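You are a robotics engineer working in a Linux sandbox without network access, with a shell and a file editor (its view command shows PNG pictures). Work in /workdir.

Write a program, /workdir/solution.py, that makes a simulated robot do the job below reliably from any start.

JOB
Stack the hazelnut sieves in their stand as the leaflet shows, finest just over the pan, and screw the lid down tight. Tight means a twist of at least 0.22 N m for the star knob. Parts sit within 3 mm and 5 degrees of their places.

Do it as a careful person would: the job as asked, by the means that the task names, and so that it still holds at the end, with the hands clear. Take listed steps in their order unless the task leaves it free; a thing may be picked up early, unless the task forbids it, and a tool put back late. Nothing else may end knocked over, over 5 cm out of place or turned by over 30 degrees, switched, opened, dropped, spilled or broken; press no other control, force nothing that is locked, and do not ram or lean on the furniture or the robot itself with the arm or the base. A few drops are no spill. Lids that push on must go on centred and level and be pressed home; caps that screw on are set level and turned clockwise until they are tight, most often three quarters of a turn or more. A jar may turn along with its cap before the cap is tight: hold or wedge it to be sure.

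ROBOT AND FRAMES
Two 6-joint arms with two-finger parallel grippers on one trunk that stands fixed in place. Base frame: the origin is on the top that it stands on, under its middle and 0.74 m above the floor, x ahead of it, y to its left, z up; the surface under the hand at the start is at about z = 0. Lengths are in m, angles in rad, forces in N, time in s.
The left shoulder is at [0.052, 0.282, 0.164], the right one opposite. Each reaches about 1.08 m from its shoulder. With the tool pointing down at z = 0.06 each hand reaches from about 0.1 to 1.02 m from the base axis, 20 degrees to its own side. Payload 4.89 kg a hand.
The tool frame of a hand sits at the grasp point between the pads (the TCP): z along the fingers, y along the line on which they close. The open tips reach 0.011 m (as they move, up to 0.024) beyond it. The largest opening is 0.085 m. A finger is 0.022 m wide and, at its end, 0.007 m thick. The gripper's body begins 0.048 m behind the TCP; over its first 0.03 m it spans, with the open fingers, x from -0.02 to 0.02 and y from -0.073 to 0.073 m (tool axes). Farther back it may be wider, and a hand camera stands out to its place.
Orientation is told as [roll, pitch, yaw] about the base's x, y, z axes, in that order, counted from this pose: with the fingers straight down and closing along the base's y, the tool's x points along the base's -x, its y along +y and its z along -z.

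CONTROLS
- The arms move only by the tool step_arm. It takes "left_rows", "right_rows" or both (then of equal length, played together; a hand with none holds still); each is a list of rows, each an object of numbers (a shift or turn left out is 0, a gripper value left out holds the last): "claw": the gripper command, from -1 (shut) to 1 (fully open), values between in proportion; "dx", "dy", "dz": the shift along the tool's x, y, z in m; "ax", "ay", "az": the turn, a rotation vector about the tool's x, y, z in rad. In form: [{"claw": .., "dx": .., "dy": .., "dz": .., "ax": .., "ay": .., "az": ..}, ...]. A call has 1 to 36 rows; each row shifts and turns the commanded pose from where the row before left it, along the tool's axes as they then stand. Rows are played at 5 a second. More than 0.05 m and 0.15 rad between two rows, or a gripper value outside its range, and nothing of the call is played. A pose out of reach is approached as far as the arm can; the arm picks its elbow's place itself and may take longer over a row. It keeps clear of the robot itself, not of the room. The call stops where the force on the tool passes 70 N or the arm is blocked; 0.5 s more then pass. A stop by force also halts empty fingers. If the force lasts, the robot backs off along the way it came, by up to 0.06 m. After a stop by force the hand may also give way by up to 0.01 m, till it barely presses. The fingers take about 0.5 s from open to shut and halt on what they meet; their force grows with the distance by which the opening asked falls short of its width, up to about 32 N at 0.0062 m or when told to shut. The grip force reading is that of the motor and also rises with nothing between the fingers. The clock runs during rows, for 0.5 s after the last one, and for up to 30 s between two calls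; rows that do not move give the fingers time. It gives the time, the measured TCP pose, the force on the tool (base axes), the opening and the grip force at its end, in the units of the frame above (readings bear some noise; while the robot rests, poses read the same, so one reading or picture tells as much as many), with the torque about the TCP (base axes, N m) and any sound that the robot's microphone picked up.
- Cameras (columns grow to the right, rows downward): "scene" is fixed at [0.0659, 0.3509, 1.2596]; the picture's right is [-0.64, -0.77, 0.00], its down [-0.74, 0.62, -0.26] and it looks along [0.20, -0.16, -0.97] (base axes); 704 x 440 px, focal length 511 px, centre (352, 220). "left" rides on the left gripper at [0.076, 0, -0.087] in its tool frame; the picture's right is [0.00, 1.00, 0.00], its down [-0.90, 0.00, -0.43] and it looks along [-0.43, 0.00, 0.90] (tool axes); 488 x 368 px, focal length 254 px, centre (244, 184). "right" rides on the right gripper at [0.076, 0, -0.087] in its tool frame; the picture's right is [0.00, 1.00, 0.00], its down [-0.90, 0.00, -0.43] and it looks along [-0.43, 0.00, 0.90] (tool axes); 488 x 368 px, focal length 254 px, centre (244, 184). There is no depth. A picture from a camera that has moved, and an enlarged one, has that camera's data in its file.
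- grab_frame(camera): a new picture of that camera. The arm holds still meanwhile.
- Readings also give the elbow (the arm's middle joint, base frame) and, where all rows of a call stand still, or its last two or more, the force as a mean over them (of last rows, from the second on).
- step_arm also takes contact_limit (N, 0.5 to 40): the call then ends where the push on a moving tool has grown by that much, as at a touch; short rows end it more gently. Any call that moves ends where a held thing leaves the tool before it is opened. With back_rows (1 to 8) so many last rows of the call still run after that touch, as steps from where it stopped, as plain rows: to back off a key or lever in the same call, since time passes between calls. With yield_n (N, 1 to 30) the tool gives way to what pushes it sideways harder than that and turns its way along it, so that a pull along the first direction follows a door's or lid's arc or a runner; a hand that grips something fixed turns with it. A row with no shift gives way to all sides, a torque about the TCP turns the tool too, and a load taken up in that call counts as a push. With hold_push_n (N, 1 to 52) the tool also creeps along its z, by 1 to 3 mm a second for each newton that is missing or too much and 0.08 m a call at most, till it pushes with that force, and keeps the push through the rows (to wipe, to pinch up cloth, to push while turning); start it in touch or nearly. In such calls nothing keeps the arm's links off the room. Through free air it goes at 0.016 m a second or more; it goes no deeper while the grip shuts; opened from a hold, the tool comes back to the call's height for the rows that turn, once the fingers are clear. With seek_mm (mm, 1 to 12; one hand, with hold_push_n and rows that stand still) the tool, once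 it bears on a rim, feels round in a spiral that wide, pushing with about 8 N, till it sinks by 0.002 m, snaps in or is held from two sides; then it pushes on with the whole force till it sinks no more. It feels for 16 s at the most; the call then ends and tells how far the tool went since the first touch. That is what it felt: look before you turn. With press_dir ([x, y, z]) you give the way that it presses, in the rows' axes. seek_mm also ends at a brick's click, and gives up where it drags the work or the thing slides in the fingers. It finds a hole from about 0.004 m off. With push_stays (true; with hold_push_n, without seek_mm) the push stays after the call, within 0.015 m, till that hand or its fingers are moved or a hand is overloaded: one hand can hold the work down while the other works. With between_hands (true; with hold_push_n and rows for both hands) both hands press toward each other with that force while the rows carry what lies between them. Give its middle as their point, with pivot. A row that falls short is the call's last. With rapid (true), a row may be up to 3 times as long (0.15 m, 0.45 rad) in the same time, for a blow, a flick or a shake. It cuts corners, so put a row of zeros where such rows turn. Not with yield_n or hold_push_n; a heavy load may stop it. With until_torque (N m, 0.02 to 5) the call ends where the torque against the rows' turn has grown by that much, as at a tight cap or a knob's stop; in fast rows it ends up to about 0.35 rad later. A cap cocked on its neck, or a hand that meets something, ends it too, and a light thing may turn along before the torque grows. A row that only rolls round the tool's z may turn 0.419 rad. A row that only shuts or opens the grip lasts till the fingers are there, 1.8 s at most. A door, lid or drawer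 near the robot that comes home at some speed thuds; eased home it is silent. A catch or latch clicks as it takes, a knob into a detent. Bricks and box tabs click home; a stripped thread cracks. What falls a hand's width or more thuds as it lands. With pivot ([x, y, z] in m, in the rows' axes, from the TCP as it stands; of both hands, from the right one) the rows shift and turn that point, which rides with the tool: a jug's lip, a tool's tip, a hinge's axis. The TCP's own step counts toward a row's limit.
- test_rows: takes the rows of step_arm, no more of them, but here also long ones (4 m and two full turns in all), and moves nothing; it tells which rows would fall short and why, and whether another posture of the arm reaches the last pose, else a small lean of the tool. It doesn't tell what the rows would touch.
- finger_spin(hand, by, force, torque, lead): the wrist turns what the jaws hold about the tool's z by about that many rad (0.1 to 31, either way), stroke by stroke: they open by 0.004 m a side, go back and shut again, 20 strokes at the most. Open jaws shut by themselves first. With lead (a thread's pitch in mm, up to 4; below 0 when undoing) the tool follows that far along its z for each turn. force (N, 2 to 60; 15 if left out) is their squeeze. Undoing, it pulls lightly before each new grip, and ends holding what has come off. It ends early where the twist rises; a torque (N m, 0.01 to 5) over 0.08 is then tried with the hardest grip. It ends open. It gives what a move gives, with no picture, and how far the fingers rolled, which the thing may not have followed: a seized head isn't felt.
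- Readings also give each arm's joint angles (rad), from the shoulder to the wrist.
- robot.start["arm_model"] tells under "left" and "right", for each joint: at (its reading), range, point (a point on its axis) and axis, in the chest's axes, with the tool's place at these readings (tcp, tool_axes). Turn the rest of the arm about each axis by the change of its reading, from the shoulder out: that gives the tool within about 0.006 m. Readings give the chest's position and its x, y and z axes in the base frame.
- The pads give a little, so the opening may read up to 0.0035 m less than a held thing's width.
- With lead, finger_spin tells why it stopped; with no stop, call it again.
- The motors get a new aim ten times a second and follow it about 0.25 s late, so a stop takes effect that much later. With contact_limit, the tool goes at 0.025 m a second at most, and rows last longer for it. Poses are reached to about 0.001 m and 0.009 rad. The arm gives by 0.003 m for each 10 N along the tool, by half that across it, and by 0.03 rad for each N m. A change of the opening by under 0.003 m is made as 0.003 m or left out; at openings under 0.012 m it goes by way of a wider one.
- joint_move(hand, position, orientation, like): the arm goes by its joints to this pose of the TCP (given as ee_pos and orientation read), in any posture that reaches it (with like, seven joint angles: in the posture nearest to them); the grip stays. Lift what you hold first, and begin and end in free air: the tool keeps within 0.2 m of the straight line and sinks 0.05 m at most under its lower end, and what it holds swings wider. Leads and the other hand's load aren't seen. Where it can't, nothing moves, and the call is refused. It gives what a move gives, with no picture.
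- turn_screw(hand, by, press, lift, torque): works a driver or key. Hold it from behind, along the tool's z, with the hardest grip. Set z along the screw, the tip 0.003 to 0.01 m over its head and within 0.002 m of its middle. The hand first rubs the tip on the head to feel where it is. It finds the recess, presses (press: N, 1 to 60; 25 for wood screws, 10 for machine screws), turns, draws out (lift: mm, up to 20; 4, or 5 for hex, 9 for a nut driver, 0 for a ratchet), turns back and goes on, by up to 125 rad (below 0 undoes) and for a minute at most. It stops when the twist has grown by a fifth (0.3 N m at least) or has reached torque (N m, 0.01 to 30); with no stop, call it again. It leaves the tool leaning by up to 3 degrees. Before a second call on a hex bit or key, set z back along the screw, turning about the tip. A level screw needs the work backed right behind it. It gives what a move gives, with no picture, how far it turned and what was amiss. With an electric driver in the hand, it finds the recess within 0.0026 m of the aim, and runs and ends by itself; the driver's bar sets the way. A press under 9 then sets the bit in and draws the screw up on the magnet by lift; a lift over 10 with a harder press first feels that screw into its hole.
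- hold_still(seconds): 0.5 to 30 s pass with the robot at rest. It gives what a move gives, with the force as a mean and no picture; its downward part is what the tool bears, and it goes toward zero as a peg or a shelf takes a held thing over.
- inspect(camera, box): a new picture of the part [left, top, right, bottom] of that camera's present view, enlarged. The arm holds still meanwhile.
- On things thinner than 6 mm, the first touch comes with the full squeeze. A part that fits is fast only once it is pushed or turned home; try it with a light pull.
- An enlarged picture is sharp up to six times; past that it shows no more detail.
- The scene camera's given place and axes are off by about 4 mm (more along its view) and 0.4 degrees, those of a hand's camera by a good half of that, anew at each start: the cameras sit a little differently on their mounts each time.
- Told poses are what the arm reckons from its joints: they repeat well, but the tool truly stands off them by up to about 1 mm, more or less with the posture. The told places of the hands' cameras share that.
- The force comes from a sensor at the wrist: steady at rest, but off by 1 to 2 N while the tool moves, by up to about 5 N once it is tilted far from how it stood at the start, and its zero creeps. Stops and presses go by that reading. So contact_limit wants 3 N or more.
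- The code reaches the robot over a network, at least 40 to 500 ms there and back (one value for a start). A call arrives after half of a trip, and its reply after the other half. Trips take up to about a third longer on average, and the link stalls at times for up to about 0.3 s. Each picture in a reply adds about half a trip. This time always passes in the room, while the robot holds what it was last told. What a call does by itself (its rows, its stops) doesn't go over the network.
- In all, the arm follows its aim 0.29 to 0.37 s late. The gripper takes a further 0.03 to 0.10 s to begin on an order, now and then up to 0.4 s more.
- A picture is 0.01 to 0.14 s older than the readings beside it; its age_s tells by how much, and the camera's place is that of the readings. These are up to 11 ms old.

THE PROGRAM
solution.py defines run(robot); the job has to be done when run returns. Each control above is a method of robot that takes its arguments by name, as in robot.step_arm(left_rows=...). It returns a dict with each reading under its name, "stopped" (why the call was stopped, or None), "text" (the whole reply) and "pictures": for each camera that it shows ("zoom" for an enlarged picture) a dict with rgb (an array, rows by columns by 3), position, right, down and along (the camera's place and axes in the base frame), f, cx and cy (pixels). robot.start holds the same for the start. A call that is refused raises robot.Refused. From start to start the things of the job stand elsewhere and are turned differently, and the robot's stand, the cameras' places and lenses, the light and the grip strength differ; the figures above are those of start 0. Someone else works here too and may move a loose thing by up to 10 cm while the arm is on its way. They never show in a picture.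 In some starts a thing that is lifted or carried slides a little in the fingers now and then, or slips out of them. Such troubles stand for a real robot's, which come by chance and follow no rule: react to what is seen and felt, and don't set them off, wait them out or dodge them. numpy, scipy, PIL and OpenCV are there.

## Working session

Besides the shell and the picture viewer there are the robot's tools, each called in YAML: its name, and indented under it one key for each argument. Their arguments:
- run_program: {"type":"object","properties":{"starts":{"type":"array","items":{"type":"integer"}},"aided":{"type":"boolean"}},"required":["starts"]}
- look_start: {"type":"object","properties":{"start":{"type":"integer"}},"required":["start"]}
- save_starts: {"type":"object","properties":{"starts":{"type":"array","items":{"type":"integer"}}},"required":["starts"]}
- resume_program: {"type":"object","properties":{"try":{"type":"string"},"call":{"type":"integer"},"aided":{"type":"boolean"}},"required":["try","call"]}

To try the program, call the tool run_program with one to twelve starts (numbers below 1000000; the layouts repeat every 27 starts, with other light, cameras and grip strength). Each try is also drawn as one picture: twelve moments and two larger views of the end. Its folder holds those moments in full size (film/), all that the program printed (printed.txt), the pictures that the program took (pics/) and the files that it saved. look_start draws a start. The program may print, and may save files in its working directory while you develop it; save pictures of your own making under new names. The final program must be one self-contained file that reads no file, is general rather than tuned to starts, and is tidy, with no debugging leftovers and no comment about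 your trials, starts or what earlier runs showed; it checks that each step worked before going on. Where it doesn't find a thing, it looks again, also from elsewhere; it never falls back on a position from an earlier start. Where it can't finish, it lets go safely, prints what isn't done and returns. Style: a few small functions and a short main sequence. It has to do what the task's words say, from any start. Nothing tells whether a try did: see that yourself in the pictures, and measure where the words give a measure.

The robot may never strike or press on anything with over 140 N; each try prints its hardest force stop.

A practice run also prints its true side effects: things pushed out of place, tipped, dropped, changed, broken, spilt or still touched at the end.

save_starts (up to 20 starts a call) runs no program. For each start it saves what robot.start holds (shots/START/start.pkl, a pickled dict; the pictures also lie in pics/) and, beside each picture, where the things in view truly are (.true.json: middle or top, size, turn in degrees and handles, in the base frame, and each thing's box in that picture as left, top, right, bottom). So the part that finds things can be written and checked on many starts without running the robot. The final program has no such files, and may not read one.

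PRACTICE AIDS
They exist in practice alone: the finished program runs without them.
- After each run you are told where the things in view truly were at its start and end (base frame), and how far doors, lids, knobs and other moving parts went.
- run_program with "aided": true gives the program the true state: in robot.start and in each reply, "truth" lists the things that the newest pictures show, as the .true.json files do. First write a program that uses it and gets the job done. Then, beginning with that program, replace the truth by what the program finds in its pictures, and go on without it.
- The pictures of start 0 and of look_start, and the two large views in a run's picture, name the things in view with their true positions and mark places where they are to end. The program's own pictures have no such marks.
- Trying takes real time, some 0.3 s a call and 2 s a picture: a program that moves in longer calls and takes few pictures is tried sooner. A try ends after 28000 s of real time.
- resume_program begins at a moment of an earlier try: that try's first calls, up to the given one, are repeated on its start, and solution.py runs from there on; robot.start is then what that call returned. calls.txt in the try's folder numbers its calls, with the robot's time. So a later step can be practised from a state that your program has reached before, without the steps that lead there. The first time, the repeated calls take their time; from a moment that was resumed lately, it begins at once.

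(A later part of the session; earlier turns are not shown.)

View /workdir/dev/o.png

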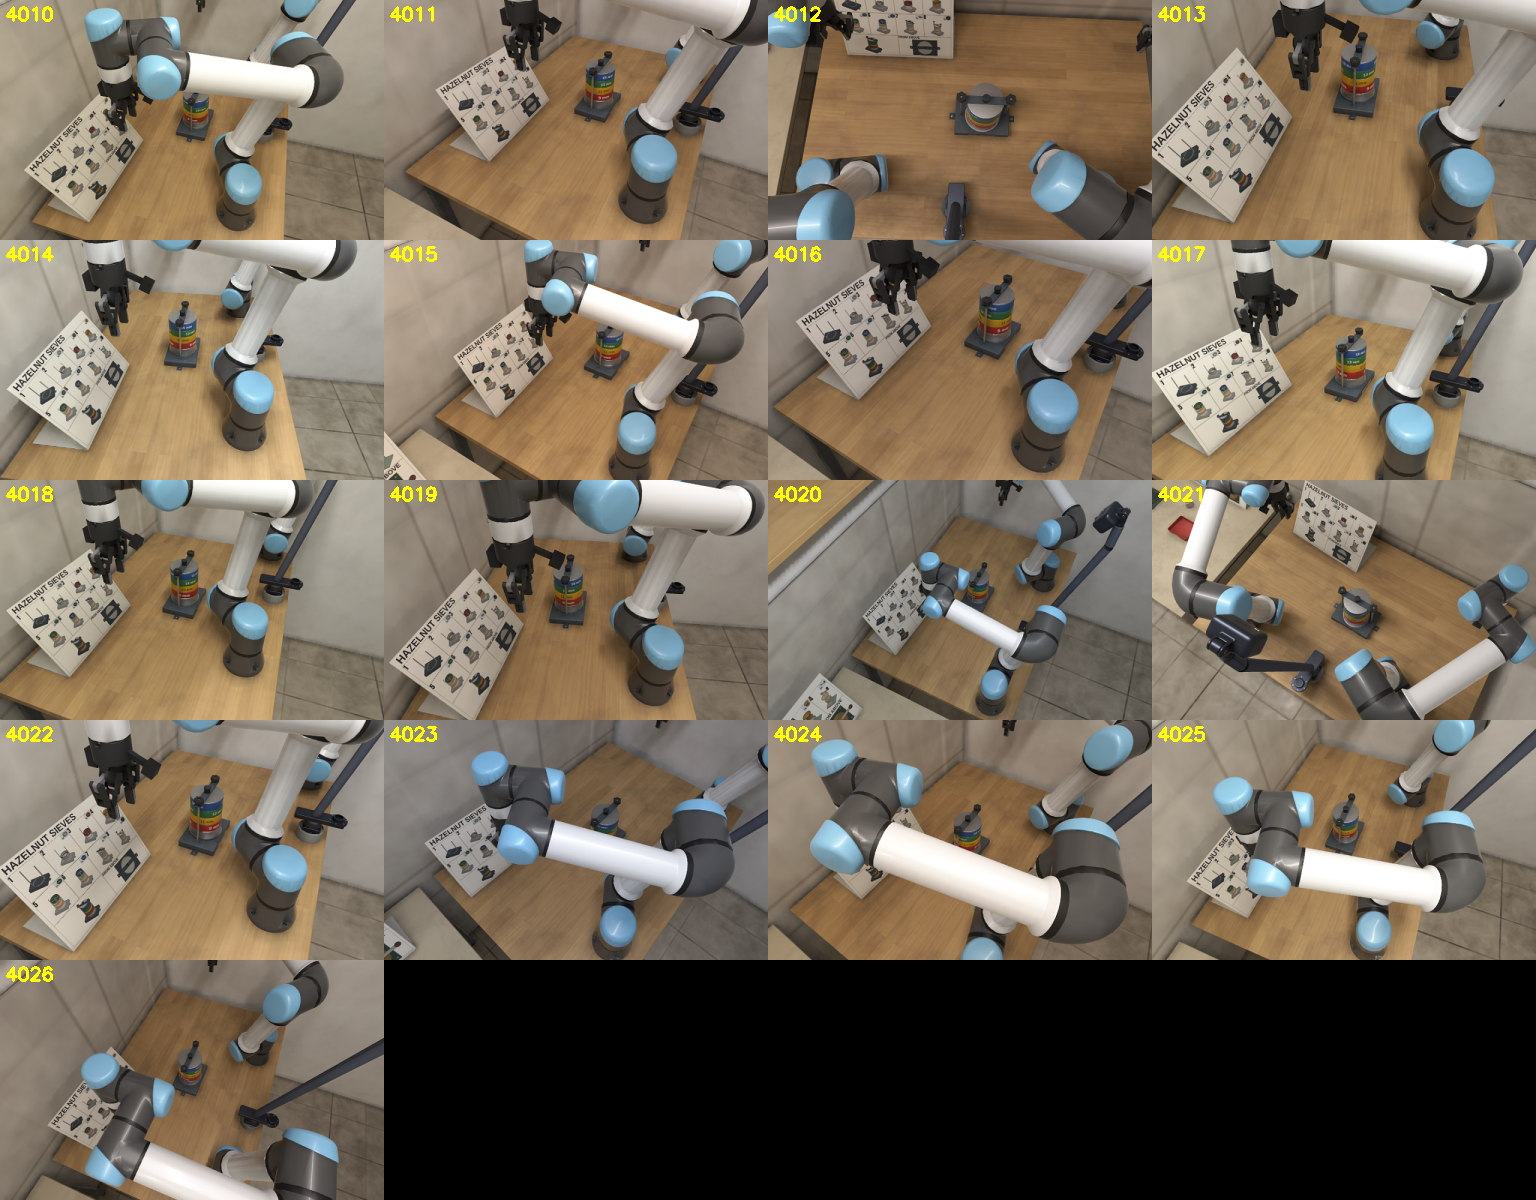

